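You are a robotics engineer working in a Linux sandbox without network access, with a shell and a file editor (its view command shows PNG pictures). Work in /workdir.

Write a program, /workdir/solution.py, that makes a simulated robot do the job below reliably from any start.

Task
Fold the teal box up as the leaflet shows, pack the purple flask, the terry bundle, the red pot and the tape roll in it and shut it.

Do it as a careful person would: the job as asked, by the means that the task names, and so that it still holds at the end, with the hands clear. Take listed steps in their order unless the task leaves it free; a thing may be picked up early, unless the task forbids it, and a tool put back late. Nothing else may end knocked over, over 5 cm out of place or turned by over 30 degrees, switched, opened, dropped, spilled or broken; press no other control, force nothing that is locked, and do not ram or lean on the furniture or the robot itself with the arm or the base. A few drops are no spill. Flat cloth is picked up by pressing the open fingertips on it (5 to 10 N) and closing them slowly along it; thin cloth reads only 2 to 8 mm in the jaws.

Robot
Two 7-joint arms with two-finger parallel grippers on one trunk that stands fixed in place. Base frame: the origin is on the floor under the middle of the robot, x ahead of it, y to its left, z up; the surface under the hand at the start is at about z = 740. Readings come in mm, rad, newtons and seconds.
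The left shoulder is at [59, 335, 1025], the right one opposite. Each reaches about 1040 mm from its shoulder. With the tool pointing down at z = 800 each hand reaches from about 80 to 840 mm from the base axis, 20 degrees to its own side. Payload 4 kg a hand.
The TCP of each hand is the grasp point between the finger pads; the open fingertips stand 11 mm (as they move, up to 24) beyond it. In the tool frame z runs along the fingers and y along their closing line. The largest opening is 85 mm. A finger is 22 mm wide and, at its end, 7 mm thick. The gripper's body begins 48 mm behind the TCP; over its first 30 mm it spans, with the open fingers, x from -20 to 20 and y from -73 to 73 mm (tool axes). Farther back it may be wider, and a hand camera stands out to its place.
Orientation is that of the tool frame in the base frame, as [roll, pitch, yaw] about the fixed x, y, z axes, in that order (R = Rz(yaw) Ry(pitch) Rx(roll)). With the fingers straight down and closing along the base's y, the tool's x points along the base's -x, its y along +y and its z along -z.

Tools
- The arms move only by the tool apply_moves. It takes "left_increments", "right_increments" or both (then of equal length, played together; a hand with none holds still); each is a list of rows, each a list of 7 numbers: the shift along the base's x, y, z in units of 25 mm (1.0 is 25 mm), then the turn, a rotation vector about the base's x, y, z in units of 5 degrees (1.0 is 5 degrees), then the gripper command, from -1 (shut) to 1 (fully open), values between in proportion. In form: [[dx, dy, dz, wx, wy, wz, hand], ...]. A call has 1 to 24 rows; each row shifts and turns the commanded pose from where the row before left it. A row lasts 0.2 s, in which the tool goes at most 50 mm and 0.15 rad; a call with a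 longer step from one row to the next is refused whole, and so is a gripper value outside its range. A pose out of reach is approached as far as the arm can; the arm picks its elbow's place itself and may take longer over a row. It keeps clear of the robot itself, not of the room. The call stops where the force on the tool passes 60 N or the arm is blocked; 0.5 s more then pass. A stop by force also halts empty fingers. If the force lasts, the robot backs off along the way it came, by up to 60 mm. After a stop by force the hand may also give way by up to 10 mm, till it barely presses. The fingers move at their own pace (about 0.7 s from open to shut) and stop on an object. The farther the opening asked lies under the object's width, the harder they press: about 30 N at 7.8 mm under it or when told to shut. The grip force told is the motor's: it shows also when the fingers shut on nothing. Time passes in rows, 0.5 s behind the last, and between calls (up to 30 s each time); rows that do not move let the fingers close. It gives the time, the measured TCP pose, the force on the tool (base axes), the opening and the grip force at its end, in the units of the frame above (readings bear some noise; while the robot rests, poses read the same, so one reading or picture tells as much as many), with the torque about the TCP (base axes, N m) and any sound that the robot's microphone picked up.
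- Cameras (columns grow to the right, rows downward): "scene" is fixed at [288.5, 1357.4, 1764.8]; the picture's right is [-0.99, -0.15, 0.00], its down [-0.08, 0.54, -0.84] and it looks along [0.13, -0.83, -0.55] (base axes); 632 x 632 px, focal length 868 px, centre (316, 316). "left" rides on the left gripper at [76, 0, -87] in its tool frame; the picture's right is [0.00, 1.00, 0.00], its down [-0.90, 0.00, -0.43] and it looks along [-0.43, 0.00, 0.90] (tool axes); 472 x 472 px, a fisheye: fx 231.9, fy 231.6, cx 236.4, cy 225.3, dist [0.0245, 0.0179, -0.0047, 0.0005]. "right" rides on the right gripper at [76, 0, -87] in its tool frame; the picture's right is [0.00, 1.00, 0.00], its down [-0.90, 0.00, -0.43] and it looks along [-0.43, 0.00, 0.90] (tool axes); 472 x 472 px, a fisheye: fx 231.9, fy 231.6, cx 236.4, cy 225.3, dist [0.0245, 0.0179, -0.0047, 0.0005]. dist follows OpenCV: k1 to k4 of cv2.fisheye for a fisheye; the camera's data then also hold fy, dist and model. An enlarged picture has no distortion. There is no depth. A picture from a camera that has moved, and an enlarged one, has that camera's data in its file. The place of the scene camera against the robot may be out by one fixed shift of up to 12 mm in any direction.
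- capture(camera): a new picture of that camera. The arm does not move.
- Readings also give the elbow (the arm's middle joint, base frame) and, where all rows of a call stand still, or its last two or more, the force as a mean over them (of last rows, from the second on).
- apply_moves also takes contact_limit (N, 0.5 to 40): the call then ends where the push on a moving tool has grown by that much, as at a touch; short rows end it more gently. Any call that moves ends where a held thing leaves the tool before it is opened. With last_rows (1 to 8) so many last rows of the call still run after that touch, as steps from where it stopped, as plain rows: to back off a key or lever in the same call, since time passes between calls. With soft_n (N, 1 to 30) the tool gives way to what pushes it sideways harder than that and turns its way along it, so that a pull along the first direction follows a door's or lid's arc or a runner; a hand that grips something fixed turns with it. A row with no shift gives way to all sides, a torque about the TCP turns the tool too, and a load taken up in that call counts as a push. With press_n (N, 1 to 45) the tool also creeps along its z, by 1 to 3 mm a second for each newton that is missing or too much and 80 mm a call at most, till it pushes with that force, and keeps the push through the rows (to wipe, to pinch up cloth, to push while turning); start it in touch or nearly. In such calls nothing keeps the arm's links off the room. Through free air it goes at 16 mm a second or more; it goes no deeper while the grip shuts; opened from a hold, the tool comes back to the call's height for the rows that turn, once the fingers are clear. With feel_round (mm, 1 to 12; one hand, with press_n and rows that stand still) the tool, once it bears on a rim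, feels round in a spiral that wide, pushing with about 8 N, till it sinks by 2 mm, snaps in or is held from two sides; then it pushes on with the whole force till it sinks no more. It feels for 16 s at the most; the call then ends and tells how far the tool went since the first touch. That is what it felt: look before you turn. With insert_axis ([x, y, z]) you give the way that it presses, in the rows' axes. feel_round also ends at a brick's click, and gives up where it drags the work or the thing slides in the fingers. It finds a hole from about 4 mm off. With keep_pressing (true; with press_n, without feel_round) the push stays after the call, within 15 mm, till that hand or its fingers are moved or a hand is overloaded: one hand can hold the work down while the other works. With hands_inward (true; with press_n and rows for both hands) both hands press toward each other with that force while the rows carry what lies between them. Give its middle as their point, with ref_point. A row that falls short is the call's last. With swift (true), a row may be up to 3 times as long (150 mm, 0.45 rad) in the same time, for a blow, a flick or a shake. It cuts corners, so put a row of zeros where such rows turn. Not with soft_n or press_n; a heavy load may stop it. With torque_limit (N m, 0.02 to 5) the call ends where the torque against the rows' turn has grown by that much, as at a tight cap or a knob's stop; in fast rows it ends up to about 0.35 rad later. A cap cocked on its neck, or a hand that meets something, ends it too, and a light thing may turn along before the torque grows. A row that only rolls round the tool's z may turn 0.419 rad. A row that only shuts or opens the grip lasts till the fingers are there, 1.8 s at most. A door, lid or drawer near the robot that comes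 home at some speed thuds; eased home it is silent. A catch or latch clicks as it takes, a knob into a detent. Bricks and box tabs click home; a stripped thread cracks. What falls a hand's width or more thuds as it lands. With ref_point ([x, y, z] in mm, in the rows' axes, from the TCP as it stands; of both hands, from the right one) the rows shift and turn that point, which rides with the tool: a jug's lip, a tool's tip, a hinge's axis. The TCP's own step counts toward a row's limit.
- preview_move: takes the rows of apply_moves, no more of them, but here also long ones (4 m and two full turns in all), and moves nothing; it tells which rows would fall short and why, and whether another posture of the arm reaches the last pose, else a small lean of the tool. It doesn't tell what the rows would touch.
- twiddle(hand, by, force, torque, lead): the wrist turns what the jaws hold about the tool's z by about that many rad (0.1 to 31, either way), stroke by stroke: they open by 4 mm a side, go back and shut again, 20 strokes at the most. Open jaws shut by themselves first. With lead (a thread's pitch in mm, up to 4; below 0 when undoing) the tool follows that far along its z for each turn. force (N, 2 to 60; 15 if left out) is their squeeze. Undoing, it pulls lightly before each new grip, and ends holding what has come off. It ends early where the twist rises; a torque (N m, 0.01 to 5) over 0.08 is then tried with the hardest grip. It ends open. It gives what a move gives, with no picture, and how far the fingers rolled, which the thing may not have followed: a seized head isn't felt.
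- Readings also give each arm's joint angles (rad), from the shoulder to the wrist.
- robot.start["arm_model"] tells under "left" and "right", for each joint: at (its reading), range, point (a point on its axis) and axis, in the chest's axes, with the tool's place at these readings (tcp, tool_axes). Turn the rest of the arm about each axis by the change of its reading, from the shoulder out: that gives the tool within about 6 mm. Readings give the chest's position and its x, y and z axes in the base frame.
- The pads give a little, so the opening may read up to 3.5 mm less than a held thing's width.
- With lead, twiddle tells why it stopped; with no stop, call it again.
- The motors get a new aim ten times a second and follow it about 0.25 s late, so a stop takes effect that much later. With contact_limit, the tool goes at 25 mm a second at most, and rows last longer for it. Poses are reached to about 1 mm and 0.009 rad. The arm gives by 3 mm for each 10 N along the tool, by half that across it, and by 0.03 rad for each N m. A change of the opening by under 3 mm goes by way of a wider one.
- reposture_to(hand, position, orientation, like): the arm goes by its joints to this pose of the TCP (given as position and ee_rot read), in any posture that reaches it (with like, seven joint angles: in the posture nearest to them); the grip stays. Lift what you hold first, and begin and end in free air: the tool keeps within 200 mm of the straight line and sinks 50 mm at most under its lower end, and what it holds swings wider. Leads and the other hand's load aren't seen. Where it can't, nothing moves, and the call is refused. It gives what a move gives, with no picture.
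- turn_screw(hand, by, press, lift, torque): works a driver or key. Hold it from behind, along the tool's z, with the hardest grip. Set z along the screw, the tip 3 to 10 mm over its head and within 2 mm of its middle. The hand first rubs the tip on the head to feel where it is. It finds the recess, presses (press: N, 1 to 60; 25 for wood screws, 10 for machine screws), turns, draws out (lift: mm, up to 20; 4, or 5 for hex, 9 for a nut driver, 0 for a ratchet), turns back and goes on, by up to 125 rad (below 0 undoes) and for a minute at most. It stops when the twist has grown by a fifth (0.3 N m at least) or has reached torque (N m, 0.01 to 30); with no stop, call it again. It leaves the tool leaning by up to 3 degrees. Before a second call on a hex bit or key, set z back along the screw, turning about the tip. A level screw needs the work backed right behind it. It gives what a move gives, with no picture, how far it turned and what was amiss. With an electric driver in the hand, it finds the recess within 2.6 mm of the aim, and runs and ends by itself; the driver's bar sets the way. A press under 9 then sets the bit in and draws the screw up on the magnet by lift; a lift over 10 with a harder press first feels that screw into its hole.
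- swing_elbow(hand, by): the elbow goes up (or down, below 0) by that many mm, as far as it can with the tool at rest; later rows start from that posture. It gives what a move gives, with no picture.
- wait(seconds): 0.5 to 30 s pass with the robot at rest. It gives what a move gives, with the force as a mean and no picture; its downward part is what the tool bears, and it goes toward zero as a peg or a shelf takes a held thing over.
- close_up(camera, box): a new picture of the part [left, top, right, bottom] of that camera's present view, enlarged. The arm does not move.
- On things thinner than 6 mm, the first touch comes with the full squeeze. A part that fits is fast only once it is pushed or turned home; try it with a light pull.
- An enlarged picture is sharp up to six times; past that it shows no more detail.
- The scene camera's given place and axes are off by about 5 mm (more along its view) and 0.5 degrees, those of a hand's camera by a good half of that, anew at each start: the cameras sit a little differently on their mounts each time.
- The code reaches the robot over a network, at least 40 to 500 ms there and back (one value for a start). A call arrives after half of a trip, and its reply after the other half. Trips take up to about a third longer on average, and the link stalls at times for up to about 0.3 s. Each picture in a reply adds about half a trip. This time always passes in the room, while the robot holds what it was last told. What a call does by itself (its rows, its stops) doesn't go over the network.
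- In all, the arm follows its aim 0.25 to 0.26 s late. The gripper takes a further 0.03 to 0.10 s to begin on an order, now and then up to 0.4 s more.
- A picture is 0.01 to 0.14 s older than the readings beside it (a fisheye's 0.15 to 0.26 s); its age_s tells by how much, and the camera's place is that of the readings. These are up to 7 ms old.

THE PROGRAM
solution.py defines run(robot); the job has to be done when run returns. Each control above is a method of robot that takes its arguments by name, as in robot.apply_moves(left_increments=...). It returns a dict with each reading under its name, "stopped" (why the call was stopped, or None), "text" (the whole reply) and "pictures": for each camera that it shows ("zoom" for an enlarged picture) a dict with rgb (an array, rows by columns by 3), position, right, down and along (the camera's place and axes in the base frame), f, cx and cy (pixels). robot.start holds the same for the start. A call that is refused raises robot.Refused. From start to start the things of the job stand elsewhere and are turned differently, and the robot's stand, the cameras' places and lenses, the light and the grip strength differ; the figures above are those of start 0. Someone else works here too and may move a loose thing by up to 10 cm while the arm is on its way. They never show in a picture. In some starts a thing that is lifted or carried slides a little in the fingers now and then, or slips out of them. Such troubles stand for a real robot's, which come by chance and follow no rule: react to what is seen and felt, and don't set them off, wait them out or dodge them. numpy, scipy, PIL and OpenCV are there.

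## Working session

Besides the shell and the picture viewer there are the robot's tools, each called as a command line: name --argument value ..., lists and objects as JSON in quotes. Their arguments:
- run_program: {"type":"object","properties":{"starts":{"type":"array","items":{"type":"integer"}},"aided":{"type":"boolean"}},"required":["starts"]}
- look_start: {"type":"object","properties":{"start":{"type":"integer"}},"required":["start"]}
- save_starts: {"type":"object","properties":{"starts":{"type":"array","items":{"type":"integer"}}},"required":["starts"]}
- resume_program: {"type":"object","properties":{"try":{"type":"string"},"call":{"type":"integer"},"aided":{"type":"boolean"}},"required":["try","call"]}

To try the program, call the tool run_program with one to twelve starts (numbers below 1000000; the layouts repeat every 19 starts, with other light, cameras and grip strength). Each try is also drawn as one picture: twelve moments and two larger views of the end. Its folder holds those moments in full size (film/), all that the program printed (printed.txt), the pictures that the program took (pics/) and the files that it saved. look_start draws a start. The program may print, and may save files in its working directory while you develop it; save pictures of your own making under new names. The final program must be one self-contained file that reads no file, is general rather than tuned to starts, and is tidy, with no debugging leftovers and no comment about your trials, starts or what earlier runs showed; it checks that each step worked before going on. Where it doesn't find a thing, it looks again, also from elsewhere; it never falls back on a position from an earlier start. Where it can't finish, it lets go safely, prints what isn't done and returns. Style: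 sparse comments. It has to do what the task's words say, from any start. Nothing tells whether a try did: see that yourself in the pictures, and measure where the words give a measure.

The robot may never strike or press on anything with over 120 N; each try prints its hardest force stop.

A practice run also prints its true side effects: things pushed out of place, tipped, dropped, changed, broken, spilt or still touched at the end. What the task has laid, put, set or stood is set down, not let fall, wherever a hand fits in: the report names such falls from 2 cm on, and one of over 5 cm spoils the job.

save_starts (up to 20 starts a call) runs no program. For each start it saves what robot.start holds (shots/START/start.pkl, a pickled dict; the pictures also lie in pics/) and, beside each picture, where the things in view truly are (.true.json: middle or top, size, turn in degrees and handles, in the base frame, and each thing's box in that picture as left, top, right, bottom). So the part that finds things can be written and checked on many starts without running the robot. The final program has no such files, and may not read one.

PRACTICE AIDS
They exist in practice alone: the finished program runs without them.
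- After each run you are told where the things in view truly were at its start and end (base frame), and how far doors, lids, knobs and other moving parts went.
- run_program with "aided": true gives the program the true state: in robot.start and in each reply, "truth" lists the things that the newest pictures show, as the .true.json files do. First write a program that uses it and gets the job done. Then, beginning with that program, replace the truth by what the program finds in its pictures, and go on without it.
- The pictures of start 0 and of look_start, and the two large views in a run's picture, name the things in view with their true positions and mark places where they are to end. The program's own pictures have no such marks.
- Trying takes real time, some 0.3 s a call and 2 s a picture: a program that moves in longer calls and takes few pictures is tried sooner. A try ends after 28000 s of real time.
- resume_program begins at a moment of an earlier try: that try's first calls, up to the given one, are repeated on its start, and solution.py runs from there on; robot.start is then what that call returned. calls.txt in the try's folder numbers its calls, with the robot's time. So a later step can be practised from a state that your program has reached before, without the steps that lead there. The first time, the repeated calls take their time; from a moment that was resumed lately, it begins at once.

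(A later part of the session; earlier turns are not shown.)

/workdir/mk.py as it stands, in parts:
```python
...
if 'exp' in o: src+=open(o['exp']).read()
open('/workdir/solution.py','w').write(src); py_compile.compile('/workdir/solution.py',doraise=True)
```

run_program --starts '[26,11,12,14,16,17,25]' --aided true

```text
start 26: the program ran to its end; ended at 785 s after 337 calls; force stops 0; side effects: none; picture: runs/051_start26/film.png
truly, at the start (base frame, mm): teal box middle [472.0, -229.0, 741.0], turned 160.0 degrees; purple flask middle [502.0, 189.0, 753.0], turned 49.0 degrees; teal box inside top [472.0, -230.0, 743.0], turned 160.0 degrees; terry bundle middle [319.0, 86.0, 754.0], turned -27.0 degrees; red pot middle [411.0, 35.0, 752.0], turned 147.0 degrees; tape roll middle [407.0, 216.0, 749.0], turned -80.0 degrees; teal box right front ear middle [409.0, -83.0, 741.0], turned to -0.0 degrees (shut 90.0, open 0.0); teal box front wall middle [512.0, -121.0, 741.0], turned to -0.0 degrees (shut 90.0, open 0.0); teal box wall top middle [521.0, -94.0, 741.0], turned to -0.0 degrees (shut 90.0, open 0.0); teal box right side middle [369.0, -191.0, 741.0], turned to 0.0 degrees (shut 90.0, open 0.0); teal box inner wall middle [531.0, -67.0, 741.0], turned to 0.0 degrees (shut 90.0, open 0.0); teal box left front ear middle [615.0, -158.0, 741.0], turned to -0.0 degrees (shut 90.0, open 0.0); teal box left side middle [575.0, -266.0, 741.0], turned to 0.0 degrees (shut 90.0, open 0.0); teal box right back ear middle [330.0, -298.0, 741.0], turned to 0.0 degrees (shut 90.0, open 0.0); teal box back wall middle [433.0, -336.0, 741.0], turned to -0.0 degrees (shut 90.0, open 0.0); teal box left back ear middle [536.0, -373.0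, 741.0], turned to 0.0 degrees (shut 90.0, open 0.0)
truly, at the end (base frame, mm): teal box wall top middle [359.0, -161.0, 793.0], turned to 78.6 degrees (shut 90.0, open 0.0); teal box inner wall middle [358.0, -165.0, 769.0], turned to 100.5 degrees (shut 90.0, open 0.0); teal box front wall middle [360.0, -158.0, 767.0], turned to 89.6 degrees (shut 90.0, open 0.0); teal box lid flap middle [357.0, -169.0, 768.0], turned to 87.4 degrees (shut 90.0, open 0.0); teal box lid middle [335.0, -250.0, 791.0], turned to 92.6 degrees (shut 90.0, open 0.0); teal box right lid wing middle [258.0, -227.0, 771.0], turned to 87.9 degrees (shut 90.0, open 0.0); teal box right side middle [255.0, -222.0, 767.0], turned to 89.4 degrees (shut 90.0, open 0.0); teal box left lid wing middle [413.0, -269.0, 771.0], turned to 87.9 degrees (shut 90.0, open 0.0); teal box left side middle [418.0, -267.0, 767.0], turned to 89.4 degrees (shut 90.0, open 0.0); teal box back wall middle [313.0, -331.0, 767.0], turned to 88.6 degrees (shut 90.0, open 0.0)
truly, parts that move: teal box right front ear turns from 90 (shut) to 0 (open) degrees: -0 at the start, -25.3 to 164.8 on the way, 89.6 at the end; teal box front wall turns from 90 (shut) to 0 (open) degrees: -0 at the start, -0 to 90.8 on the way, 89.6 at the end; teal box wall top turns from 90 (shut) to 0 (open) degrees: -0 at the start, -0.1 to 96.1 on the way, 78.6 at the end; teal box right side turns from 90 (shut) to 0 (open) degrees: 0 at the start, 0 to 145.3 on the way, 89.4 at the end; teal box inner wall turns from 90 (shut) to 0 (open) degrees: 0 at the start, 0 to 109.7 on the way, 100.5 at the end; teal box left front ear turns from 90 (shut) to 0 (open) degrees: -0 at the start, -17.1 to 168.3 on the way, 89.6 at the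 end; teal box left side turns from 90 (shut) to 0 (open) degrees: 0 at the start, 0 to 142.3 on the way, 89.4 at the end; teal box right back ear turns from 90 (shut) to 0 (open) degrees: 0 at the start, -25.3 to 165.7 on the way, 89.6 at the end
look round @0   @10 [472.8 -228.0 -20.1] edge 199.0 leaf [652 -276] -5.5 214 things 4 [4.3 -0.9 1.4 -0.1 -0.3 -0.1] [-1.4 -0.6 -4.6 -0.1 -0.0 -0.1]
near side @10   @35 est s-=87 e--=-12 e-+=-12 s-=86
far side @35   drag [-22 -18 16] got [-13 -17 13] at [461 -245 -7]
   @69 est s+=84 e+-=-5 e++=-5 s+=85
back ears @69   @84 e--=90
   @94 e+-=88
front ears @94   @111 e-+=88
   @114 ERR[0.4 1.5 0.1] tilt0
   @121 e++=90 s+=83
front wall @121   @130 est front=2
   hold 36 grip 10 [0 10 4] [1 4 1] [0 4 2]
   @140 est front=13 front=10 top=5 ERR[0.7 1.6 -0.0] tilt0
   heard click, click call 161
   @170 est front=90 front=90 inner=99 top=80
raise the back wall @170   drag [-123 2 -9] got [-126 6 -9] at [336 -243 -16]
   @189 est back=0 s+=89 s-=89
   @201 est back=32 inner=101
near wing @201   @204 est back=32
   @215 est w-=85 flap=-10
far wing @215   @218 est back=30
   @229 est w+=82
flap @229   @232 est back=29 ERR[1.7 0.3 -0.3] tilt1
   @243 est flap=60 flap=59
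pack the purple flask @243   @262 back=27
   in purpl[-33 22 16] astray 3
pack the terry bundle @262   in purpl[-34 23 16] terry[36 -37 17] astray 2
pack the red pot @281   in purpl[-34 23 16] terry[36 -37 17] red p[-22 -59 15] astray 1
pack the tape roll @297   in purpl[-34 23 16] terry[36 -37 17] red p[-22 -59 15] tape [27 38 12] astray 0
shut the lid @313   @318 est back=26 est lid=1 w+=84
   @337 est back=88 est lid=92 w+=88 lid=93 flap=87 w-=88 top=79
end 337 783.9

start 11: the program ran to its end; ended at 752 s after 344 calls; force stops 0; side effects: none; picture: runs/051_start11/film.png
truly, at the start (base frame, mm): teal box middle [541.0, -89.0, 741.0], turned 161.0 degrees; purple flask middle [488.0, 136.0, 753.0], turned 100.0 degrees; teal box inside top [540.0, -90.0, 743.0], turned 161.0 degrees; terry bundle middle [354.0, 205.0, 754.0], turned -90.0 degrees; red pot middle [579.0, 208.0, 752.0], turned -47.0 degrees; tape roll middle [672.0, 198.0, 749.0], turned -126.0 degrees; teal box back wall middle [504.0, -197.0, 741.0], turned to -0.0 degrees (shut 90.0, open 0.0); teal box left back ear middle [608.0, -232.0, 741.0], turned to 0.0 degrees (shut 90.0, open 0.0); teal box right back ear middle [401.0, -162.0, 741.0], turned to 0.0 degrees (shut 90.0, open 0.0); teal box lid middle [469.0, -301.0, 741.0], turned to 0.0 degrees (shut 90.0, open 0.0); teal box left side middle [645.0, -124.0, 741.0], turned to 0.0 degrees (shut 90.0, open 0.0); teal box right side middle [437.0, -53.0, 741.0], turned to 0.0 degrees (shut 90.0, open 0.0); teal box left lid wing middle [562.0, -336.0, 741.0], turned to 0.0 degrees (shut 90.0, open 0.0); teal box right lid wing middle [374.0, -272.0, 741.0], turned to 0.0 degrees (shut 90.0, open 0.0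); teal box front wall middle [578.0, 20.0, 741.0], turned to -0.0 degrees (shut 90.0, open 0.0); teal box left front ear middle [682.0, -15.0, 741.0], turned to -0.0 degrees (shut 90.0, open 0.0)
truly, at the end (base frame, mm): teal box wall top middle [414.0, -2.0, 793.0], turned to 79.3 degrees (shut 90.0, open 0.0); teal box inner wall middle [413.0, -6.0, 769.0], turned to 99.8 degrees (shut 90.0, open 0.0); teal box front wall middle [414.0, 1.0, 767.0], turned to 89.5 degrees (shut 90.0, open 0.0); teal box lid flap middle [413.0, -9.0, 768.0], turned to 88.7 degrees (shut 90.0, open 0.0); teal box lid middle [408.0, -93.0, 791.0], turned to 91.5 degrees (shut 90.0, open 0.0); teal box right lid wing middle [328.0, -85.0, 771.0], turned to 87.9 degrees (shut 90.0, open 0.0); teal box right side middle [324.0, -82.0, 767.0], turned to 89.3 degrees (shut 90.0, open 0.0); teal box left lid wing middle [488.0, -96.0, 771.0], turned to 87.9 degrees (shut 90.0, open 0.0); teal box left side middle [492.0, -94.0, 767.0], turned to 89.4 degrees (shut 90.0, open 0.0); teal box back wall middle [402.0, -177.0, 767.0], turned to 89.8 degrees (shut 90.0, open 0.0)
truly, parts that move: teal box back wall turns from 90 (shut) to 0 (open) degrees: -0 at the start, -0.3 to 90.5 on the way, 89.8 at the end; teal box left back ear turns from 90 (shut) to 0 (open) degrees: 0 at the start, -23.8 to 166.4 on the way, 90.5 at the end; teal box right back ear turns from 90 (shut) to 0 (open) degrees: 0 at the start, -16.9 to 168.2 on the way, 89.6 at the end; teal box lid turns from 90 (shut) to 0 (open) degrees: 0 at the start, -3.1 to 91.5 on the way, 91.5 at the end; teal box left side turns from 90 (shut) to 0 (open) degrees: 0 at the start, 0 to 144.7 on the way, 89.4 at the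 end; teal box right side turns from 90 (shut) to 0 (open) degrees: 0 at the start, 0 to 142.2 on the way, 89.3 at the end; teal box left lid wing turns from 90 (shut) to 0 (open) degrees: 0 at the start, 0 to 142.8 on the way, 87.9 at the end; teal box right lid wing turns from 90 (shut) to 0 (open) degrees: 0 at the start, -0.1 to 142.6 on the way, 87.9 at the end
look round @0   @9 [540.8 -88.4 -18.9] edge 298.0 leaf [798 -72] -3.0 210 things 4 [-1.5 0.9 4.4 -0.2 -0.2 0.1] [1.0 -2.1 1.5 -0.2 0.1 0.2]
near side @9   drag [-71 -90 15] got [-70 -84 14] at [471 -172 -5]
   @44 est s-=85 e--=-5 e-+=-5 s-=85
far side @44   @69 est s+=85 e+-=-10 e++=-10 s+=86 ERR[-0.5 1.5 -0.1] tilt0
back ears @69   @83 e--=89
   LEFT 89
   @94 e+-=91 s+=84
front ears @94   @111 e-+=87
   @114 ERR[-0.6 1.6 -0.1] tilt0
   @121 e++=87
front wall @121   @130 est front=2
   hold 36 grip 10 [-0 9 8] [-0 -1 0] [0 1 -0]
   @140 est front=6 front=4 top=2
   heard click, click call 161
   @170 est front=90 front=90 inner=99 e++=90 e-+=90 top=80
raise the back wall @170   @178 est back=0 s+=89 s-=89
   @190 est back=31
near wing @190   @193 est back=30
   @204 est w-=85 flap=-9
far wing @204   drag [-58 75 2] got [-58 74 2] at [410 -94 -4]
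   @225 est back=29
   @236 est w+=82
flap @236   @239 est back=28
   @250 est flap=59 flap=59
pack the purple flask @250   @269 ERR[-1.1 1.4 -0.1] tilt0
   in purpl[-33 19 16] astray 3
pack the terry bundle @269   in purpl[-33 19 16] terry[35 -41 17] astray 2
pack the red pot @285   in purpl[-33 19 16] terry[35 -41 17] red p[-23 -56 15] astray 1
pack the tape roll @301   in purpl[-35 19 16] terry[35 -41 17] red p[-23 -56 15] tape [25 43 12] astray 0
shut the lid @320   @325 est back=27 est lid=0 w+=85
   @344 est back=89 est lid=90 w+=88 lid=92 flap=89 w-=88
end 344 751.6

start 12: the program ran to its end; ended at 766 s after 362 calls; force stops 0; side effects: none; picture: runs/051_start12/film.png
truly, at the start (base frame, mm): teal box middle [461.0, -161.0, 741.0], turned -161.0 degrees; purple flask middle [389.0, 127.0, 753.0], turned 168.0 degrees; teal box inside top [461.0, -162.0, 743.0], turned -161.0 degrees; terry bundle middle [435.0, 247.0, 754.0], turned -177.0 degrees; red pot middle [671.0, 134.0, 752.0], turned -79.0 degrees; tape roll middle [685.0, 50.0, 749.0], turned 111.0 degrees; teal box left side middle [564.0, -125.0, 741.0], turned to 0.0 degrees (shut 90.0, open 0.0); teal box back wall middle [499.0, -269.0, 741.0], turned to -0.0 degrees (shut 90.0, open 0.0); teal box left back ear middle [602.0, -233.0, 741.0], turned to 0.0 degrees (shut 90.0, open 0.0); teal box front wall middle [423.0, -52.0, 741.0], turned to -0.0 degrees (shut 90.0, open 0.0); teal box left front ear middle [526.0, -16.0, 741.0], turned to -0.0 degrees (shut 90.0, open 0.0); teal box right side middle [357.0, -197.0, 741.0], turned to 0.0 degrees (shut 90.0, open 0.0); teal box wall top middle [413.0, -25.0, 741.0], turned to -0.0 degrees (shut 90.0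, open 0.0); teal box right back ear middle [395.0, -305.0, 741.0], turned to 0.0 degrees (shut 90.0, open 0.0); teal box inner wall middle [404.0, 2.0, 741.0], turned to -0.0 degrees (shut 90.0, open 0.0); teal box lid middle [535.0, -373.0, 741.0], turned to 0.0 degrees (shut 90.0, open 0.0)
truly, at the end (base frame, mm): teal box wall top middle [428.0, -37.0, 793.0], turned to 81.1 degrees (shut 90.0, open 0.0); teal box inner wall middle [427.0, -41.0, 768.0], turned to 98.0 degrees (shut 90.0, open 0.0); teal box front wall middle [428.0, -34.0, 767.0], turned to 89.5 degrees (shut 90.0, open 0.0); teal box lid flap middle [427.0, -45.0, 767.0], turned to 86.8 degrees (shut 90.0, open 0.0); teal box lid middle [417.0, -129.0, 790.0], turned to 93.1 degrees (shut 90.0, open 0.0); teal box right lid wing middle [337.0, -116.0, 770.0], turned to 87.9 degrees (shut 90.0, open 0.0); teal box right side middle [334.0, -112.0, 767.0], turned to 89.4 degrees (shut 90.0, open 0.0); teal box left lid wing middle [497.0, -136.0, 770.0], turned to 87.9 degrees (shut 90.0, open 0.0); teal box left side middle [501.0, -133.0, 767.0], turned to 89.5 degrees (shut 90.0, open 0.0); teal box back wall middle [407.0, -212.0, 767.0], turned to 88.3 degrees (shut 90.0, open 0.0)
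truly, parts that move: teal box left side turns from 90 (shut) to 0 (open) degrees: 0 at the start, 0 to 145.1 on the way, 89.5 at the end; teal box back wall turns from 90 (shut) to 0 (open) degrees: -0 at the start, -0.2 to 90.5 on the way, 88.3 at the end; teal box left back ear turns from 90 (shut) to 0 (open) degrees: 0 at the start, -24.7 to 164.5 on the way, 89.9 at the end; teal box front wall turns from 90 (shut) to 0 (open) degrees: -0 at the start, -0 to 90.6 on the way, 89.5 at the end; teal box left front ear turns from 90 (shut) to 0 (open) degrees: -0 at the start, -24.7 to 163 on the way, 89.6 at the end; teal box right side turns from 90 (shut) to 0 (open) degrees: 0 at the start, 0 to 143.7 on the way, 89.4 at the end; teal box wall top turns from 90 (shut) to 0 (open) degrees: -0 at the start, -0.8 to 98.1 on the way, 81.1 at the end; teal box right back ear turns from 90 (shut) to 0 (open) degrees: 0 at the start, -21 to 165.4 on the way, 89.5 at the end
look round @0   @10 [460.7 -160.9 19.3] edge 298.0 leaf [763 -132] 4.0 211 things 3 [-1.1 -1.0 0.3 0.2 -0.2 0.1] [2.0 -0.5 3.5 0.1 -0.2 -0.1]
near side @10   drag [9 -0 -3] got [5 -2 -2] at [466 -163 17]
   @44 est s-=85 e--=-9 e-+=-8 s-=86
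far side @44   @69 est s+=85 e+-=-11 e++=-11 s+=86
back ears @69   @83 e--=87 s-=82
   @93 e+-=87 s+=84
front ears @93   @110 e-+=86
   @120 e++=86
front wall @120   @129 est front=2
   hold 34 grip 10 [-1 7 2] [-0 -0 -1] [0 -1 0]
   @139 est front=2
   hold 34 grip 12 [-1 13 6] [2 4 2] [1 3 1]
   @149 est front=10 front=7 top=6
   heard click, click call 169
   @178 est front=90 front=90 inner=98 e++=90 e-+=90 top=81
raise the back wall @178   drag [-47 -15 -25] got [-47 -15 -25] at [416 -178 -7]
   @197 est back=0 s+=90 s-=90
   @209 est back=31
near wing @209   @212 est back=30
   @223 est w-=84 flap=-8
far wing @223   drag [-2 52 -0] got [-4 52 0] at [414 -127 -8]
   @244 est back=29
   @255 est w+=82
flap @255   @258 est back=28
   @269 est flap=58 flap=59
pack the purple flask @269   @289 ERR[1.7 -0.9 0.0] tilt0
   in purpl[-30 26 16] astray 3
pack the terry bundle @289   in purpl[-31 26 16] terry[36 -39 17] astray 2
pack the red pot @306   in purpl[-31 26 16] terry[36 -39 17] red p[-25 -57 15] astray 1
pack the tape roll @322   in purpl[-36 26 16] terry[36 -39 17] red p[-25 -57 15] tape [26 39 12] astray 0
shut the lid @338   @343 est back=26 est lid=-0 w+=84
   @362 est back=88 est lid=92 w+=88 lid=93 flap=87 w-=88
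end 362 766.1

start 14: the program ran to its end; ended at 759 s after 341 calls; force stops 0; side effects: none; picture: runs/051_start14/film.png
truly, at the start (base frame, mm): teal box middle [516.0, -210.0, 741.0], turned 162.0 degrees; purple flask middle [435.0, 125.0, 753.0], turned 70.0 degrees; teal box inside top [515.0, -212.0, 743.0], turned 162.0 degrees; terry bundle middle [527.0, 107.0, 754.0], turned 5.0 degrees; red pot middle [620.0, 85.0, 752.0], turned -69.0 degrees; tape roll middle [553.0, 259.0, 749.0], turned 80.0 degrees; teal box front wall middle [550.0, -101.0, 741.0], turned to -0.0 degrees (shut 90.0, open 0.0); teal box wall top middle [559.0, -73.0, 741.0], turned to -0.0 degrees (shut 90.0, open 0.0); teal box right side middle [411.0, -177.0, 741.0], turned to 0.0 degrees (shut 90.0, open 0.0); teal box right front ear middle [446.0, -68.0, 741.0], turned to -0.0 degrees (shut 90.0, open 0.0); teal box left side middle [620.0, -243.0, 741.0], turned to 0.0 degrees (shut 90.0, open 0.0); teal box inner wall middle [568.0, -46.0, 741.0], turned to -0.0 degrees (shut 90.0, open 0.0); teal box left front ear middle [655.0, -134.0, 741.0], turned to -0.0 degrees (shut 90.0, open 0.0); teal box back wall middle [481.0, -320.0, 741.0], turned to -0.0 degrees (shut 90.0, open 0.0); teal box right back ear middle [377.0, -286.0, 741.0], turned to 0.0 degrees (shut 90.0, open 0.0); teal box left back ear middle [586.0, -352.0, 741.0], turned to 0.0 degrees (shut 90.0, open 0.0)
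truly, at the end (base frame, mm): teal box wall top middle [419.0, -3.0, 793.0], turned to 79.1 degrees (shut 90.0, open 0.0); teal box inner wall middle [419.0, -7.0, 769.0], turned to 100.0 degrees (shut 90.0, open 0.0); teal box front wall middle [419.0, 0.0, 767.0], turned to 89.6 degrees (shut 90.0, open 0.0); teal box lid flap middle [419.0, -11.0, 767.0], turned to 88.9 degrees (shut 90.0, open 0.0); teal box lid middle [414.0, -94.0, 790.0], turned to 91.4 degrees (shut 90.0, open 0.0); teal box right lid wing middle [334.0, -87.0, 770.0], turned to 87.9 degrees (shut 90.0, open 0.0); teal box right side middle [330.0, -84.0, 767.0], turned to 89.4 degrees (shut 90.0, open 0.0); teal box left lid wing middle [494.0, -96.0, 770.0], turned to 87.9 degrees (shut 90.0, open 0.0); teal box left side middle [498.0, -94.0, 767.0], turned to 89.4 degrees (shut 90.0, open 0.0); teal box back wall middle [409.0, -178.0, 767.0], turned to 90.0 degrees (shut 90.0, open 0.0)
truly, parts that move: teal box front wall turns from 90 (shut) to 0 (open) degrees: -0 at the start, -0 to 90.8 on the way, 89.6 at the end; teal box wall top turns from 90 (shut) to 0 (open) degrees: -0 at the start, -0.1 to 97.5 on the way, 79.1 at the end; teal box right side turns from 90 (shut) to 0 (open) degrees: 0 at the start, 0 to 144.3 on the way, 89.4 at the end; teal box right front ear turns from 90 (shut) to 0 (open) degrees: -0 at the start, -22.8 to 166.4 on the way, 89.6 at the end; teal box left side turns from 90 (shut) to 0 (open) degrees: 0 at the start, 0 to 144.3 on the way, 89.4 at the end; teal box inner wall turns from 90 (shut) to 0 (open) degrees: -0 at the start, -0 to 107.4 on the way, 100 at the end; teal box left front ear turns from 90 (shut) to 0 (open) degrees: -0 at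 the start, -22.6 to 164.5 on the way, 89.6 at the end; teal box back wall turns from 90 (shut) to 0 (open) degrees: -0 at the start, -0.2 to 90.5 on the way, 90 at the end
look round @0   @10 [516.1 -210.7 -17.5] edge 298.0 leaf [774 -93] 1.0 210 things 4 [0.8 -1.4 -3.8 0.2 -0.2 -0.1] [3.5 0.1 -4.5 0.2 -0.2 0.2]
near side @10   drag [-52 33 18] got [-34 35 14] at [482 -175 -4]
   @44 est s-=86 e--=-10 e-+=-10 s-=86
far side @44   @69 est s+=85 e+-=-10 e++=-10 s+=86
back ears @69   @84 e--=91
   @94 e+-=90 s+=84
front ears @94   @111 e-+=89
   @121 e++=87
front wall @121   @130 est front=1
   hold 36 grip 10 [1 12 6] [2 4 3] [1 3 1]
   @140 est front=14 front=10 top=7
   heard click, click call 161
   @170 est front=90 front=90 inner=99 e++=90 top=80
raise the back wall @170   @178 est back=0 s+=89 s-=89
   @190 est back=33
near wing @190   @193 est back=33
   @204 est w-=85 flap=-9
far wing @204   @218 ERR[0.6 -1.7 0.1] tilt0
   drag [-75 82 0] got [-75 83 0] at [410 -93 -4]
   @225 est back=29
   @236 est w+=82
flap @236   @239 est back=28
   @250 est flap=58 flap=59
pack the purple flask @250   in purpl[-33 25 16] astray 3
pack the terry bundle @269   in purpl[-33 25 16] terry[34 -40 17] astray 2
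pack the red pot @285   in purpl[-33 25 16] terry[34 -40 17] red p[-24 -59 15] astray 1
pack the tape roll @301   in purpl[-35 25 16] terry[34 -41 17] red p[-23 -58 15] tape [27 39 12] astray 0
shut the lid @317   @322 est back=28 est lid=-0 w+=85
   @341 est back=90 est lid=89 w+=88 lid=91 flap=89 w-=88 ERR[0.3 -1.4 -0.5] tilt0
end 341 758.6

start 16: the program ran to its end; ended at 762 s after 362 calls; force stops 0; side effects: none; picture: runs/051_start16/film.png
truly, at the start (base frame, mm): teal box middle [475.0, -134.0, 741.0], turned 162.0 degrees; purple flask middle [482.0, 163.0, 753.0], turned -54.0 degrees; teal box inside top [475.0, -135.0, 743.0], turned 162.0 degrees; terry bundle middle [360.0, 98.0, 754.0], turned -3.0 degrees; red pot middle [655.0, 31.0, 752.0], turned 46.0 degrees; tape roll middle [574.0, 193.0, 749.0], turned 5.0 degrees; teal box right side middle [371.0, -100.0, 741.0], turned to 0.0 degrees (shut 90.0, open 0.0); teal box back wall middle [440.0, -243.0, 741.0], turned to -0.0 degrees (shut 90.0, open 0.0); teal box right back ear middle [336.0, -208.0, 741.0], turned to 0.0 degrees (shut 90.0, open 0.0); teal box inner wall middle [528.0, 30.0, 741.0], turned to -0.0 degrees (shut 90.0, open 0.0); teal box left side middle [579.0, -167.0, 741.0], turned to -0.0 degrees (shut 90.0, open 0.0); teal box wall top middle [519.0, 3.0, 741.0], turned to -0.0 degrees (shut 90.0, open 0.0); teal box front wall middle [511.0, -24.0, 741.0], turned to -0.0 degrees (shut 90.0, open 0.0); teal box left back ear middle [544.0, -276.0, 741.0], turned to 0.0 degrees (shut 90.0, open 0.0); teal box right front ear middle [406.0, 10.0, 741.0], turned to -0.0 degrees (shut 90.0, open 0.0); teal box lid middle [406.0, -347.0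, 741.0], turned to 0.0 degrees (shut 90.0, open 0.0)
truly, at the end (base frame, mm): teal box wall top middle [418.0, -3.0, 793.0], turned to 76.2 degrees (shut 90.0, open 0.0); teal box inner wall middle [418.0, -7.0, 769.0], turned to 102.7 degrees (shut 90.0, open 0.0); teal box front wall middle [418.0, 0.0, 767.0], turned to 89.6 degrees (shut 90.0, open 0.0); teal box lid flap middle [417.0, -11.0, 767.0], turned to 88.0 degrees (shut 90.0, open 0.0); teal box lid middle [413.0, -95.0, 790.0], turned to 92.1 degrees (shut 90.0, open 0.0); teal box right lid wing middle [333.0, -88.0, 770.0], turned to 87.9 degrees (shut 90.0, open 0.0); teal box right side middle [329.0, -85.0, 767.0], turned to 89.4 degrees (shut 90.0, open 0.0); teal box left lid wing middle [493.0, -96.0, 770.0], turned to 87.9 degrees (shut 90.0, open 0.0); teal box left side middle [498.0, -93.0, 767.0], turned to 89.4 degrees (shut 90.0, open 0.0); teal box back wall middle [409.0, -178.0, 767.0], turned to 89.4 degrees (shut 90.0, open 0.0)
truly, parts that move: teal box right side turns from 90 (shut) to 0 (open) degrees: 0 at the start, 0 to 142.6 on the way, 89.4 at the end; teal box back wall turns from 90 (shut) to 0 (open) degrees: -0 at the start, -0.3 to 90.5 on the way, 89.4 at the end; teal box right back ear turns from 90 (shut) to 0 (open) degrees: 0 at the start, -17.9 to 165.8 on the way, 89.6 at the end; teal box inner wall turns from 90 (shut) to 0 (open) degrees: -0 at the start, -1 to 120 on the way, 102.7 at the end; teal box left side turns from 90 (shut) to 0 (open) degrees: -0 at the start, -0 to 141.4 on the way, 89.4 at the end; teal box wall top turns from 90 (shut) to 0 (open) degrees: -0 at the start, -1 to 85.5 on the way, 76.2 at the end; teal box front wall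 turns from 90 (shut) to 0 (open) degrees: -0 at the start, -0 to 90.9 on the way, 89.6 at the end; teal box left back ear turns from 90 (shut) to 0 (open) degrees: 0 at the start, -14.1 to 166.1 on the way, 89.9 at the end
look round @0   @10 [475.1 -133.4 -18.0] edge 298.0 leaf [754 -215] -14.5 211 things 4 [5.6 -0.2 -5.1 -0.0 -0.1 0.1] [0.1 -0.9 -2.0 0.0 -0.3 -0.0]
near side @10   @35 est s-=85 e--=-6 e-+=-6 s-=85
far side @35   @60 est s+=84 s+=84
back ears @60   drag [7 -11 10] got [-8 -8 4] at [467 -141 -14]
   drag [15 -20 10] got [15 -20 8] at [481 -161 -5]
   @92 e--=87 s-=82
   @102 e+-=89 s+=82
front ears @102   @119 e-+=88
   @129 e++=87
front wall @129   @138 est front=2
   hold 35 grip 10 [2 13 5] [1 0 0] [-0 0 0]
   @148 est front=2
   hold 36 grip 12 [-2 13 8] [0 3 1] [-1 3 1]
   @158 est front=13 front=8 top=8
   LEFT 169
   heard click, click call 181
   @190 est front=90 front=90 inner=95 e++=90 top=84
raise the back wall @190   @198 est back=0 s+=89 s-=89
   @210 est back=33 inner=97
near wing @210   @213 est back=33
   @224 est w-=85 flap=-8
far wing @224   @238 inner=99 top=80
   drag [-69 65 1] got [-68 65 1] at [411 -93 -4]
   @245 est back=30
   @256 est w+=82
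flap @256   @259 est back=29
   @270 est flap=59 flap=59
pack the purple flask @270   in purpl[-34 26 16] astray 3
pack the terry bundle @289   in purpl[-35 26 16] terry[33 -39 17] astray 2
pack the red pot @306   in purpl[-35 26 16] terry[33 -39 17] red p[-25 -57 15] astray 1
pack the tape roll @322   in purpl[-37 26 16] terry[33 -39 17] red p[-25 -57 15] tape [25 39 12] astray 0
shut the lid @338   @343 est back=25 est lid=2 w+=84
   @362 est back=90 est lid=89 inner=103 w+=88 lid=92 flap=88 w-=88 top=76
end 362 761.3

start 17: the program ran to its end; ended at 807 s after 361 calls; force stops 0; side effects: none; picture: runs/051_start17/film.png
truly, at the start (base frame, mm): teal box middle [490.0, 13.0, 741.0], turned 150.0 degrees; purple flask middle [321.0, 290.0, 753.0], turned 136.0 degrees; teal box inside top [489.0, 12.0, 743.0], turned 150.0 degrees; terry bundle middle [434.0, 271.0, 754.0], turned -83.0 degrees; red pot middle [531.0, 347.0, 752.0], turned 58.0 degrees; tape roll middle [646.0, 222.0, 749.0], turned -110.0 degrees; teal box right back ear middle [339.0, -32.0, 741.0], turned to 0.0 degrees (shut 90.0, open 0.0); teal box right side middle [395.0, 67.0, 741.0], turned to 0.0 degrees (shut 90.0, open 0.0); teal box back wall middle [434.0, -87.0, 741.0], turned to -0.0 degrees (shut 90.0, open 0.0); teal box right lid wing middle [292.0, -136.0, 741.0], turned to 0.0 degrees (shut 90.0, open 0.0); teal box right front ear middle [452.0, 167.0, 741.0], turned to -0.0 degrees (shut 90.0, open 0.0); teal box lid middle [380.0, -182.0, 741.0], turned to 0.0 degrees (shut 90.0, open 0.0); teal box front wall middle [547.0, 113.0, 741.0], turned to -0.0 degrees (shut 90.0, open 0.0); teal box left back ear middle [529.0, -140.0,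 741.0], turned to 0.0 degrees (shut 90.0, open 0.0); teal box left side middle [586.0, -41.0, 741.0], turned to 0.0 degrees (shut 90.0, open 0.0); teal box wall top middle [561.0, 138.0, 741.0], turned to -0.0 degrees (shut 90.0, open 0.0)
truly, at the end (base frame, mm): teal box wall top middle [377.0, -108.0, 793.0], turned to 79.7 degrees (shut 90.0, open 0.0); teal box right front ear middle [323.0, -101.0, 767.0], turned to 89.6 degrees (shut 90.0, open 0.0); teal box inner wall middle [377.0, -112.0, 769.0], turned to 99.3 degrees (shut 90.0, open 0.0); teal box lid flap middle [376.0, -115.0, 769.0], turned to 89.7 degrees (shut 90.0, open 0.0); teal box front wall middle [378.0, -105.0, 767.0], turned to 89.5 degrees (shut 90.0, open 0.0); teal box lid middle [366.0, -198.0, 791.0], turned to 90.6 degrees (shut 90.0, open 0.0); teal box right lid wing middle [286.0, -185.0, 771.0], turned to 87.9 degrees (shut 90.0, open 0.0); teal box right side middle [283.0, -183.0, 767.0], turned to 89.3 degrees (shut 90.0, open 0.0); teal box left lid wing middle [446.0, -205.0, 771.0], turned to 87.9 degrees (shut 90.0, open 0.0); teal box left side middle [450.0, -204.0, 767.0], turned to 89.3 degrees (shut 90.0, open 0.0); teal box back wall middle [355.0, -282.0, 767.0], turned to 90.2 degrees (shut 90.0, open 0.0)
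truly, parts that move: teal box right back ear turns from 90 (shut) to 0 (open) degrees: 0 at the start, -22.2 to 165.8 on the way, 89.8 at the end; teal box right side turns from 90 (shut) to 0 (open) degrees: 0 at the start, 0 to 144.1 on the way, 89.3 at the end; teal box back wall turns from 90 (shut) to 0 (open) degrees: -0 at the start, -0.5 to 90.5 on the way, 90.2 at the end; teal box right lid wing turns from 90 (shut) to 0 (open) degrees: 0 at the start, 0 to 142.7 on the way, 87.9 at the end; teal box right front ear turns from 90 (shut) to 0 (open) degrees: -0 at the start, -22.2 to 164 on the way, 89.6 at the end; teal box lid turns from 90 (shut) to 0 (open) degrees: 0 at the start, -2.6 to 90.6 on the way, 90.6 at the end; teal box front wall turns from 90 (shut) to 0 (open) degrees: -0 at the start, -0 to 90.3 on the way, 89.5 at the end; teal box left back ear turns from 90 (shut) to 0 (open) degrees: 0 at the start, -16.6 to 165.5 on the way, 89.8 at the end
look round @0   @9 [490.5 14.1 -29.6] edge 250.0 leaf [726 -84] 5.5 211 things 4 [1.3 1.3 -4.1 -0.0 -0.1 0.2] [0.6 -0.9 -2.1 -0.2 -0.3 0.2]
near side @9   drag [-20 -56 26] got [-29 -52 22] at [461 -38 -8]
   @43 est s-=87 e--=-10 e-+=-10 s-=86
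far side @43   @68 est s+=84 e+-=-5 e++=-5 s+=85
back ears @68   @83 e--=88 s-=83
   @93 e+-=88 s+=83
front ears @93   @103 ERR[0.8 1.5 0.1] tilt0
   @110 e-+=87 ERR[-0.2 1.6 0.1] tilt0
   @113 ERR[-0.4 1.7 0.0] tilt0
   @120 e++=88 ERR[0.7 1.5 0.0] tilt0
front wall @120   @129 est front=2
   hold 38 grip 10 [-0 10 1] [-0 0 0] [1 -0 0]
   @139 est front=2
   hold 39 grip 12 [1 12 4] [-1 -0 -0] [-1 -1 -1]
   @149 est front=3 top=3
   hold 39 grip 8 [-0 7 2] [0 3 2] [-1 3 1]
   @159 est front=16 front=12 top=5 ERR[0.3 1.4 0.0] tilt0
   heard click, click call 179
   @188 est front=90 front=90 inner=98 e++=90 e-+=90 top=81
raise the back wall @188   @196 est back=0 s+=89 s-=89
   @208 est back=32
near wing @208   @222 lid=2
   drag [-89 -162 -0] got [-92 -162 -0] at [366 -195 -8]
   @229 est back=32
   @240 est w-=85 flap=-9
far wing @240   @243 est back=31
   @254 est w+=83
flap @254   @257 est back=29
   @268 est flap=59 flap=58
pack the purple flask @268   @287 back=26
   in purpl[-32 22 16] astray 3
pack the terry bundle @287   @304 ERR[0.1 1.7 0.0] tilt0
   in purpl[-33 22 16] terry[35 -40 17] astray 2
pack the red pot @304   in purpl[-33 22 16] terry[35 -40 17] red p[-23 -56 15] astray 1
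pack the tape roll @321   @337 ERR[0.2 1.6 -0.1] tilt0
   in purpl[-36 21 16] terry[35 -40 17] red p[-23 -56 15] tape [24 42 12] astray 0
shut the lid @337   @342 est back=26 est lid=3 w+=85
   @361 est back=90 est lid=90 w+=88 lid=91 flap=90 w-=88
end 361 806.8

start 25: the program ran to its end; ended at 985 s after 390 calls; force stops 0; side effects: none; picture: runs/051_start25/film.png
truly, at the start (base frame, mm): teal box middle [456.0, -262.0, 741.0], turned 156.0 degrees; purple flask middle [466.0, 246.0, 753.0], turned 8.0 degrees; teal box inside top [455.0, -264.0, 743.0], turned 156.0 degrees; terry bundle middle [593.0, 171.0, 754.0], turned -80.0 degrees; red pot middle [435.0, -18.0, 752.0], turned 98.0 degrees; tape roll middle [503.0, 140.0, 749.0], turned -55.0 degrees; teal box left side middle [556.0, -307.0, 741.0], turned to 0.0 degrees (shut 90.0, open 0.0); teal box front wall middle [502.0, -157.0, 741.0], turned to -0.0 degrees (shut 90.0, open 0.0); teal box wall top middle [514.0, -131.0, 741.0], turned to -0.0 degrees (shut 90.0, open 0.0); teal box right side middle [355.0, -218.0, 741.0], turned to 0.0 degrees (shut 90.0, open 0.0); teal box back wall middle [409.0, -367.0, 741.0], turned to -0.0 degrees (shut 90.0, open 0.0); teal box left front ear middle [602.0, -202.0, 741.0], turned to -0.0 degrees (shut 90.0, open 0.0); leaflet middle [724.0, -211.0, 873.0], turned -101.0 degrees; teal box inner wall middle [525.0, -105.0, 741.0], turned to 0.0 degrees (shut 90.0, open 0.0); teal box left back ear middle [509.0, -411.0, 741.0], turned to 0.0 degrees (shut 90.0, open 0.0); teal box right front ear middle [402.0, -113.0, 741.0], turned to -0.0 degrees (shut 90.0, open 0.0)
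truly, at the end (base frame, mm): teal box wall top middle [383.0, -72.0, 793.0], turned to 79.7 degrees (shut 90.0, open 0.0); teal box inner wall middle [382.0, -75.0, 769.0], turned to 99.4 degrees (shut 90.0, open 0.0); teal box front wall middle [383.0, -68.0, 767.0], turned to 89.5 degrees (shut 90.0, open 0.0); teal box lid flap middle [382.0, -79.0, 768.0], turned to 88.5 degrees (shut 90.0, open 0.0); teal box lid middle [371.0, -162.0, 791.0], turned to 91.7 degrees (shut 90.0, open 0.0); teal box right lid wing middle [292.0, -149.0, 771.0], turned to 87.9 degrees (shut 90.0, open 0.0); teal box right side middle [288.0, -146.0, 767.0], turned to 89.4 degrees (shut 90.0, open 0.0); teal box left lid wing middle [451.0, -169.0, 771.0], turned to 87.9 degrees (shut 90.0, open 0.0); teal box left side middle [456.0, -167.0, 767.0], turned to 89.4 degrees (shut 90.0, open 0.0); teal box back wall middle [361.0, -245.0, 767.0], turned to 89.6 degrees (shut 90.0, open 0.0); leaflet middle [724.0, -211.0, 873.0], turned -101.0 degrees
truly, parts that move: teal box left side turns from 90 (shut) to 0 (open) degrees: 0 at the start, 0 to 143.7 on the way, 89.4 at the end; teal box front wall turns from 90 (shut) to 0 (open) degrees: -0 at the start, -0 to 90.6 on the way, 89.5 at the end; teal box wall top turns from 90 (shut) to 0 (open) degrees: -0 at the start, -0.1 to 97.9 on the way, 79.7 at the end; teal box right side turns from 90 (shut) to 0 (open) degrees: 0 at the start, 0 to 146.8 on the way, 89.4 at the end; teal box back wall turns from 90 (shut) to 0 (open) degrees: -0 at the start, -0.2 to 90.5 on the way, 89.6 at the end; teal box left front ear turns from 90 (shut) to 0 (open) degrees: -0 at the start, -20.9 to 164.4 on the way, 89.6 at the end;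 teal box inner wall turns from 90 (shut) to 0 (open) degrees: 0 at the start, -0.6 to 109.6 on the way, 99.4 at the end; teal box left back ear turns from 90 (shut) to 0 (open) degrees: 0 at the start, -20.9 to 164.4 on the way, 89.7 at the end
look round @0   @10 [456.0 -261.9 -24.1] edge 250.0 leaf [632 -193] -11.0 215 things 4 [0.9 -1.7 -4.2 0.0 -0.1 0.1] [-1.2 -1.3 2.5 0.1 -0.4 -0.2]
near side @10   aside red pot
   LEFT 19
  TROUBLE the red pot has slipped out of the fingers @ 20 fold_side [977, 927, 1457]
   @28 est s-=-2
   drag [-22 66 28] got [-13 59 22] at [443 -202 -2]
   @62 est s-=88 e--=-13 e-+=-13 s-=88
far side @62   drag [-9 7 6] got [-3 7 5] at [441 -195 3]
   @96 est s+=85 e+-=-9 e++=-9 s+=86
back ears @96   @110 e--=89 s-=85
   @120 e+-=89 s+=83
front ears @120   @137 e-+=87
   @147 e++=88
front wall @147   @156 est front=2
   hold 34 grip 10 [0 8 4] [1 0 0] [-0 2 -0]
   @166 est front=3 ERR[0.5 1.5 -0.3] tilt0
   hold 35 grip 12 [0 13 8] [2 4 2] [1 3 2]
   @176 est front=15 front=12 top=3 ERR[0.8 1.6 -0.0] tilt0
   heard click, click call 196
   @205 est front=90 front=90 inner=99 e-+=90 top=80
raise the back wall @205   drag [-72 -1 -11] got [-72 -1 -11] at [368 -195 -8]
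   @224 est back=0 s+=89 s-=89
   @236 est back=33
near wing @236   @239 est back=33
   @250 est w-=86 flap=-9
far wing @250   drag [1 34 -0] got [2 34 -0] at [369 -161 -8]
   @271 est back=30
   @282 est w+=83
flap @282   @285 est back=29
   @296 est flap=60 flap=59
pack the purple flask @296   @315 back=26
   in purpl[-34 21 16] astray 3
pack the terry bundle @315   in purpl[-35 22 16] terry[36 -38 17] astray 2
pack the red pot @334   in purpl[-35 22 16] terry[36 -38 17] red p[-24 -54 15] astray 1
pack the tape roll @350   in purpl[-35 22 16] terry[36 -38 17] red p[-24 -54 15] tape [28 37 12] astray 0
shut the lid @366   @371 est back=25 est lid=2 w+=86
   @390 est back=89 est lid=91 w+=88 lid=92 flap=88 w-=88
end 390 983.7
```

```bash
cd /workdir && cp -r src src_v4 && cat lg.py && python3 lg.py 051_start25 10 30 && grep -n "left the tool" runs/051_start25/calls.txt | head; sed -n 10,30p runs/051_start25/calls.txt | cut -c1-260
```

```text
import pickle,sys,glob,numpy as np
d=glob.glob(f'runs/{sys.argv[1]}*')[0]; L=pickle.load(open(d+'/log.pkl','rb'))['log']
f=lambda v:'['+' '.join(f'{x:.1f}' for x in v)+']'
for l in L:
    if int(sys.argv[2])<=l['n']<=int(sys.argv[3]):
        r=l['r']
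        if l['call']=='capture': print(l['n'],'capture',l['cam']); continue
        print(l['n'],r['t'],*[f"{h[0]}{f(np.array(r[h+'_position'])-[0,0,740])} F{f(r[h+'_ft_force'])} w{r[h+'_opening']} g{r[h+'_grasp_force']}" for h in ('left','right')],r['stopped'] or '',*[k+str(r[k]) for k in r if 'reach' in k or 'heard' in k])
10 capture right
11 22.2 l[434.9 -57.3 213.4] F[0.5 -0.3 0.4] w0.0 g28.7 r[454.5 -551.1 194.4] F[-0.4 0.4 -0.3] w0.3 g28.9 
12 27.9 l[436.5 -17.9 93.2] F[-0.5 -1.0 -0.8] w67.7 g0.0 r[454.6 -550.7 194.5] F[-1.1 -0.2 0.0] w0.3 g29.1 
13 29.5 l[436.7 -17.9 93.6] F[0.6 0.1 -0.6] w67.7 g0.0 r[454.6 -550.7 194.5] F[-0.1 -0.2 -0.1] w0.3 g29.0 
14 capture left
15 32.0 l[436.7 -16.2 52.8] F[0.6 -0.2 0.6] w67.7 g0.0 r[454.6 -550.7 194.5] F[-0.3 -0.3 -0.2] w0.3 g28.7 
16 34.3 l[436.2 -15.4 19.5] F[0.4 1.0 0.4] w67.7 g0.0 r[454.6 -550.7 194.5] F[0.7 0.5 0.6] w0.3 g28.6 
17 36.1 l[436.3 -16.0 26.7] F[0.0 0.6 0.9] w42.5 g36.0 r[454.6 -550.7 194.5] F[0.7 0.3 0.7] w0.3 g28.8 
18 38.2 l[434.6 -15.6 99.3] F[-1.0 0.0 -0.1] w42.5 g36.2 r[454.6 -550.7 194.6] F[0.5 0.5 0.8] w0.3 g29.2 
19 42.5 l[384.0 262.6 99.6] F[-0.1 0.6 0.3] w27.6 g0.2 r[454.9 -550.2 194.8] F[0.9 -0.4 0.7] w0.3 g28.8 stopped in row 17 (left hand): the held thing left the tool; the commanded pose is now the measured one
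20 44.5 l[369.3 339.4 98.0] F[0.1 -0.9 -0.7] w27.6 g0.2 r[453.8 -551.7 194.4] F[0.0 0.5 0.1] w0.3 g28.9 
21 46.1 l[369.3 338.7 94.8] F[-0.7 -0.8 -0.2] w44.5 g0.1 r[453.8 -551.6 194.4] F[-0.7 0.7 -0.3] w0.3 g28.5 
22 47.5 l[368.5 338.0 151.9] F[-0.4 1.1 -0.3] w44.5 g0.1 r[453.8 -551.7 194.3] F[0.3 0.1 0.6] w0.3 g29.0 
23 48.9 l[368.1 337.9 151.4] F[0.1 0.6 -0.8] w44.5 g0.0 r[453.8 -551.6 194.4] F[0.6 0.9 0.5] w0.3 g29.2 
24 52.4 l[458.9 40.3 184.5] F[0.5 0.9 0.5] w0.0 g29.3 r[453.6 -551.9 194.5] F[1.0 0.4 -0.3] w0.3 g29.2 
25 57.6 l[458.8 40.3 184.5] F[0.5 0.7 0.3] w0.0 g29.0 r[496.4 -237.0 154.3] F[-0.3 1.0 -0.5] w0.3 g28.5 
26 59.1 l[458.9 40.2 184.5] F[-0.6 -0.8 -0.1] w0.0 g29.3 r[496.4 -237.1 154.4] F[-0.2 0.3 0.3] w0.3 g28.7 
27 capture right
28 capture left
29 65.2 l[525.0 -100.5 154.3] F[-0.3 0.2 0.1] w0.0 g29.3 r[371.6 -544.3 155.3] F[1.2 -0.4 0.1] w0.3 g28.7 
30 67.2 l[524.0 -101.5 34.0] F[-0.2 -0.5 -0.7] w0.0 g28.4 r[373.1 -542.6 33.5] F[-0.4 -0.2 -0.4] w0.3 g28.9 
10 17.9 s capture
11 22.2 s apply_moves
12 27.9 s apply_moves
13 29.5 s wait
14 30.1 s capture
15 32.0 s apply_moves
16 34.3 s apply_moves
17 36.1 s apply_moves
18 38.2 s apply_moves
19 42.5 s apply_moves
20 44.5 s apply_moves
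21 46.1 s apply_moves
22 47.5 s apply_moves
23 48.9 s wait
24 52.4 s apply_moves
25 57.6 s apply_moves
26 59.1 s wait
27 59.6 s capture
28 60.4 s capture
29 65.2 s apply_moves
30 67.2 s apply_moves
```

View /workdir/runs/051_start25/film.png

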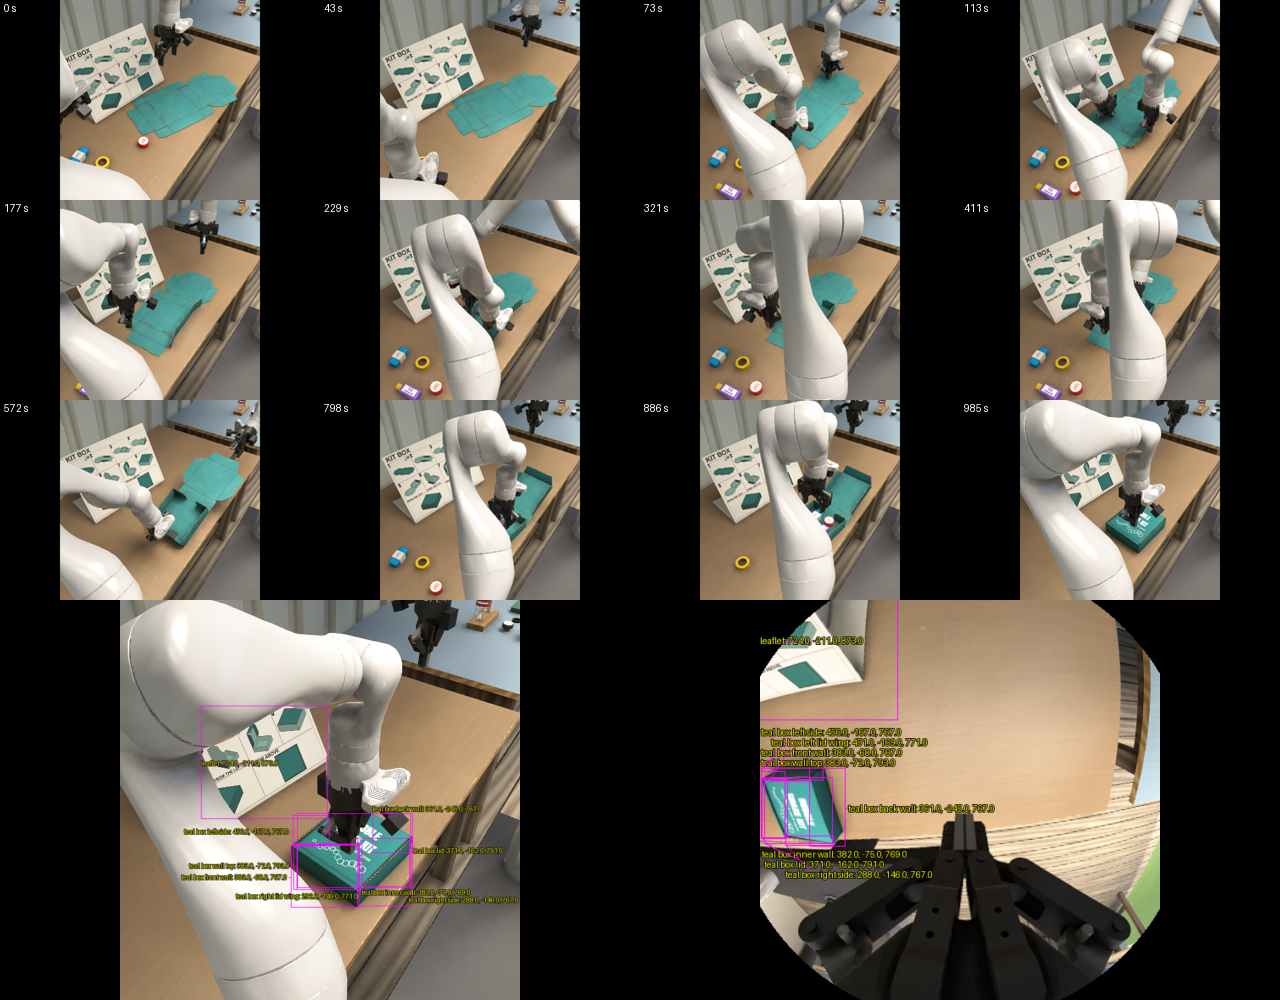

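```bash
cd /workdir && cat ed.py && cat src/[a-g]_*.py > /tmp/all.py && (python3 -m pyflakes /tmp/all.py 2>&1 | head; python3 -m pycodestyle --version 2>&1 | head -1); python3 - <<'E'
import re,ast,collections
s=open('/tmp/all.py').read()
t=ast.parse(s)
names=set()
for n in ast.walk(t):
    if isinstance(n,(ast.FunctionDef,ast.ClassDef)): names.add(n.name)
    if isinstance(n,ast.Name) and isinstance(n.ctx,ast.Store): names.add(n.id)
    if isinstance(n,ast.arg): names.add(n.arg)
    if isinstance(n,ast.Attribute) and isinstance(n.ctx,ast.Store): names.add(n.attr)
for n in sorted(names):
    c=len(re.findall(r'\b'+n+r'\b',s))
    if c<2: print('unused',n)
L=s.split('\n'); print(collections.Counter(min(len(l)//10*10,200) for l in L if len(l)>=110))
print([i+1 for i,l in enumerate(L) if len(l)>120])
E
```

```text
def edit(p,*pairs):
    s=open('/workdir/'+p).read()
    for a,b in pairs:
        assert s.count(a)==1,(a,s.count(a)); s=s.replace(a,b)
    open('/workdir/'+p,'w').write(s)
python3.13: No module named pyflakes
python3.13: No module named pycodestyle
Counter({110: 43, 120: 26, 130: 11, 140: 1})
[175, 303, 435, 450, 514, 632, 638, 669, 682, 689, 712, 718, 723, 725, 761, 764, 862, 889, 901, 940, 946, 949, 965, 984, 996, 997, 1042, 1050, 1057, 1178, 1280, 1332, 1333, 1336, 1337, 1339]
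```

```bash
cd /workdir && cat > fin.py <<'E'
import glob,re,py_compile
parts=[open(f).read().strip('\n') for f in sorted(glob.glob('/workdir/src/[a-g]_*.py'))]
s='\n\n\n'.join(parts)+'\n'
s=re.sub(r'\n{4,}','\n\n\n',s)
open('/workdir/solution.py','w').write(s); py_compile.compile('/workdir/solution.py',doraise=True); print(len(s.split('\n')),'lines')
E
python3 fin.py
```

```text
1414 lines
```

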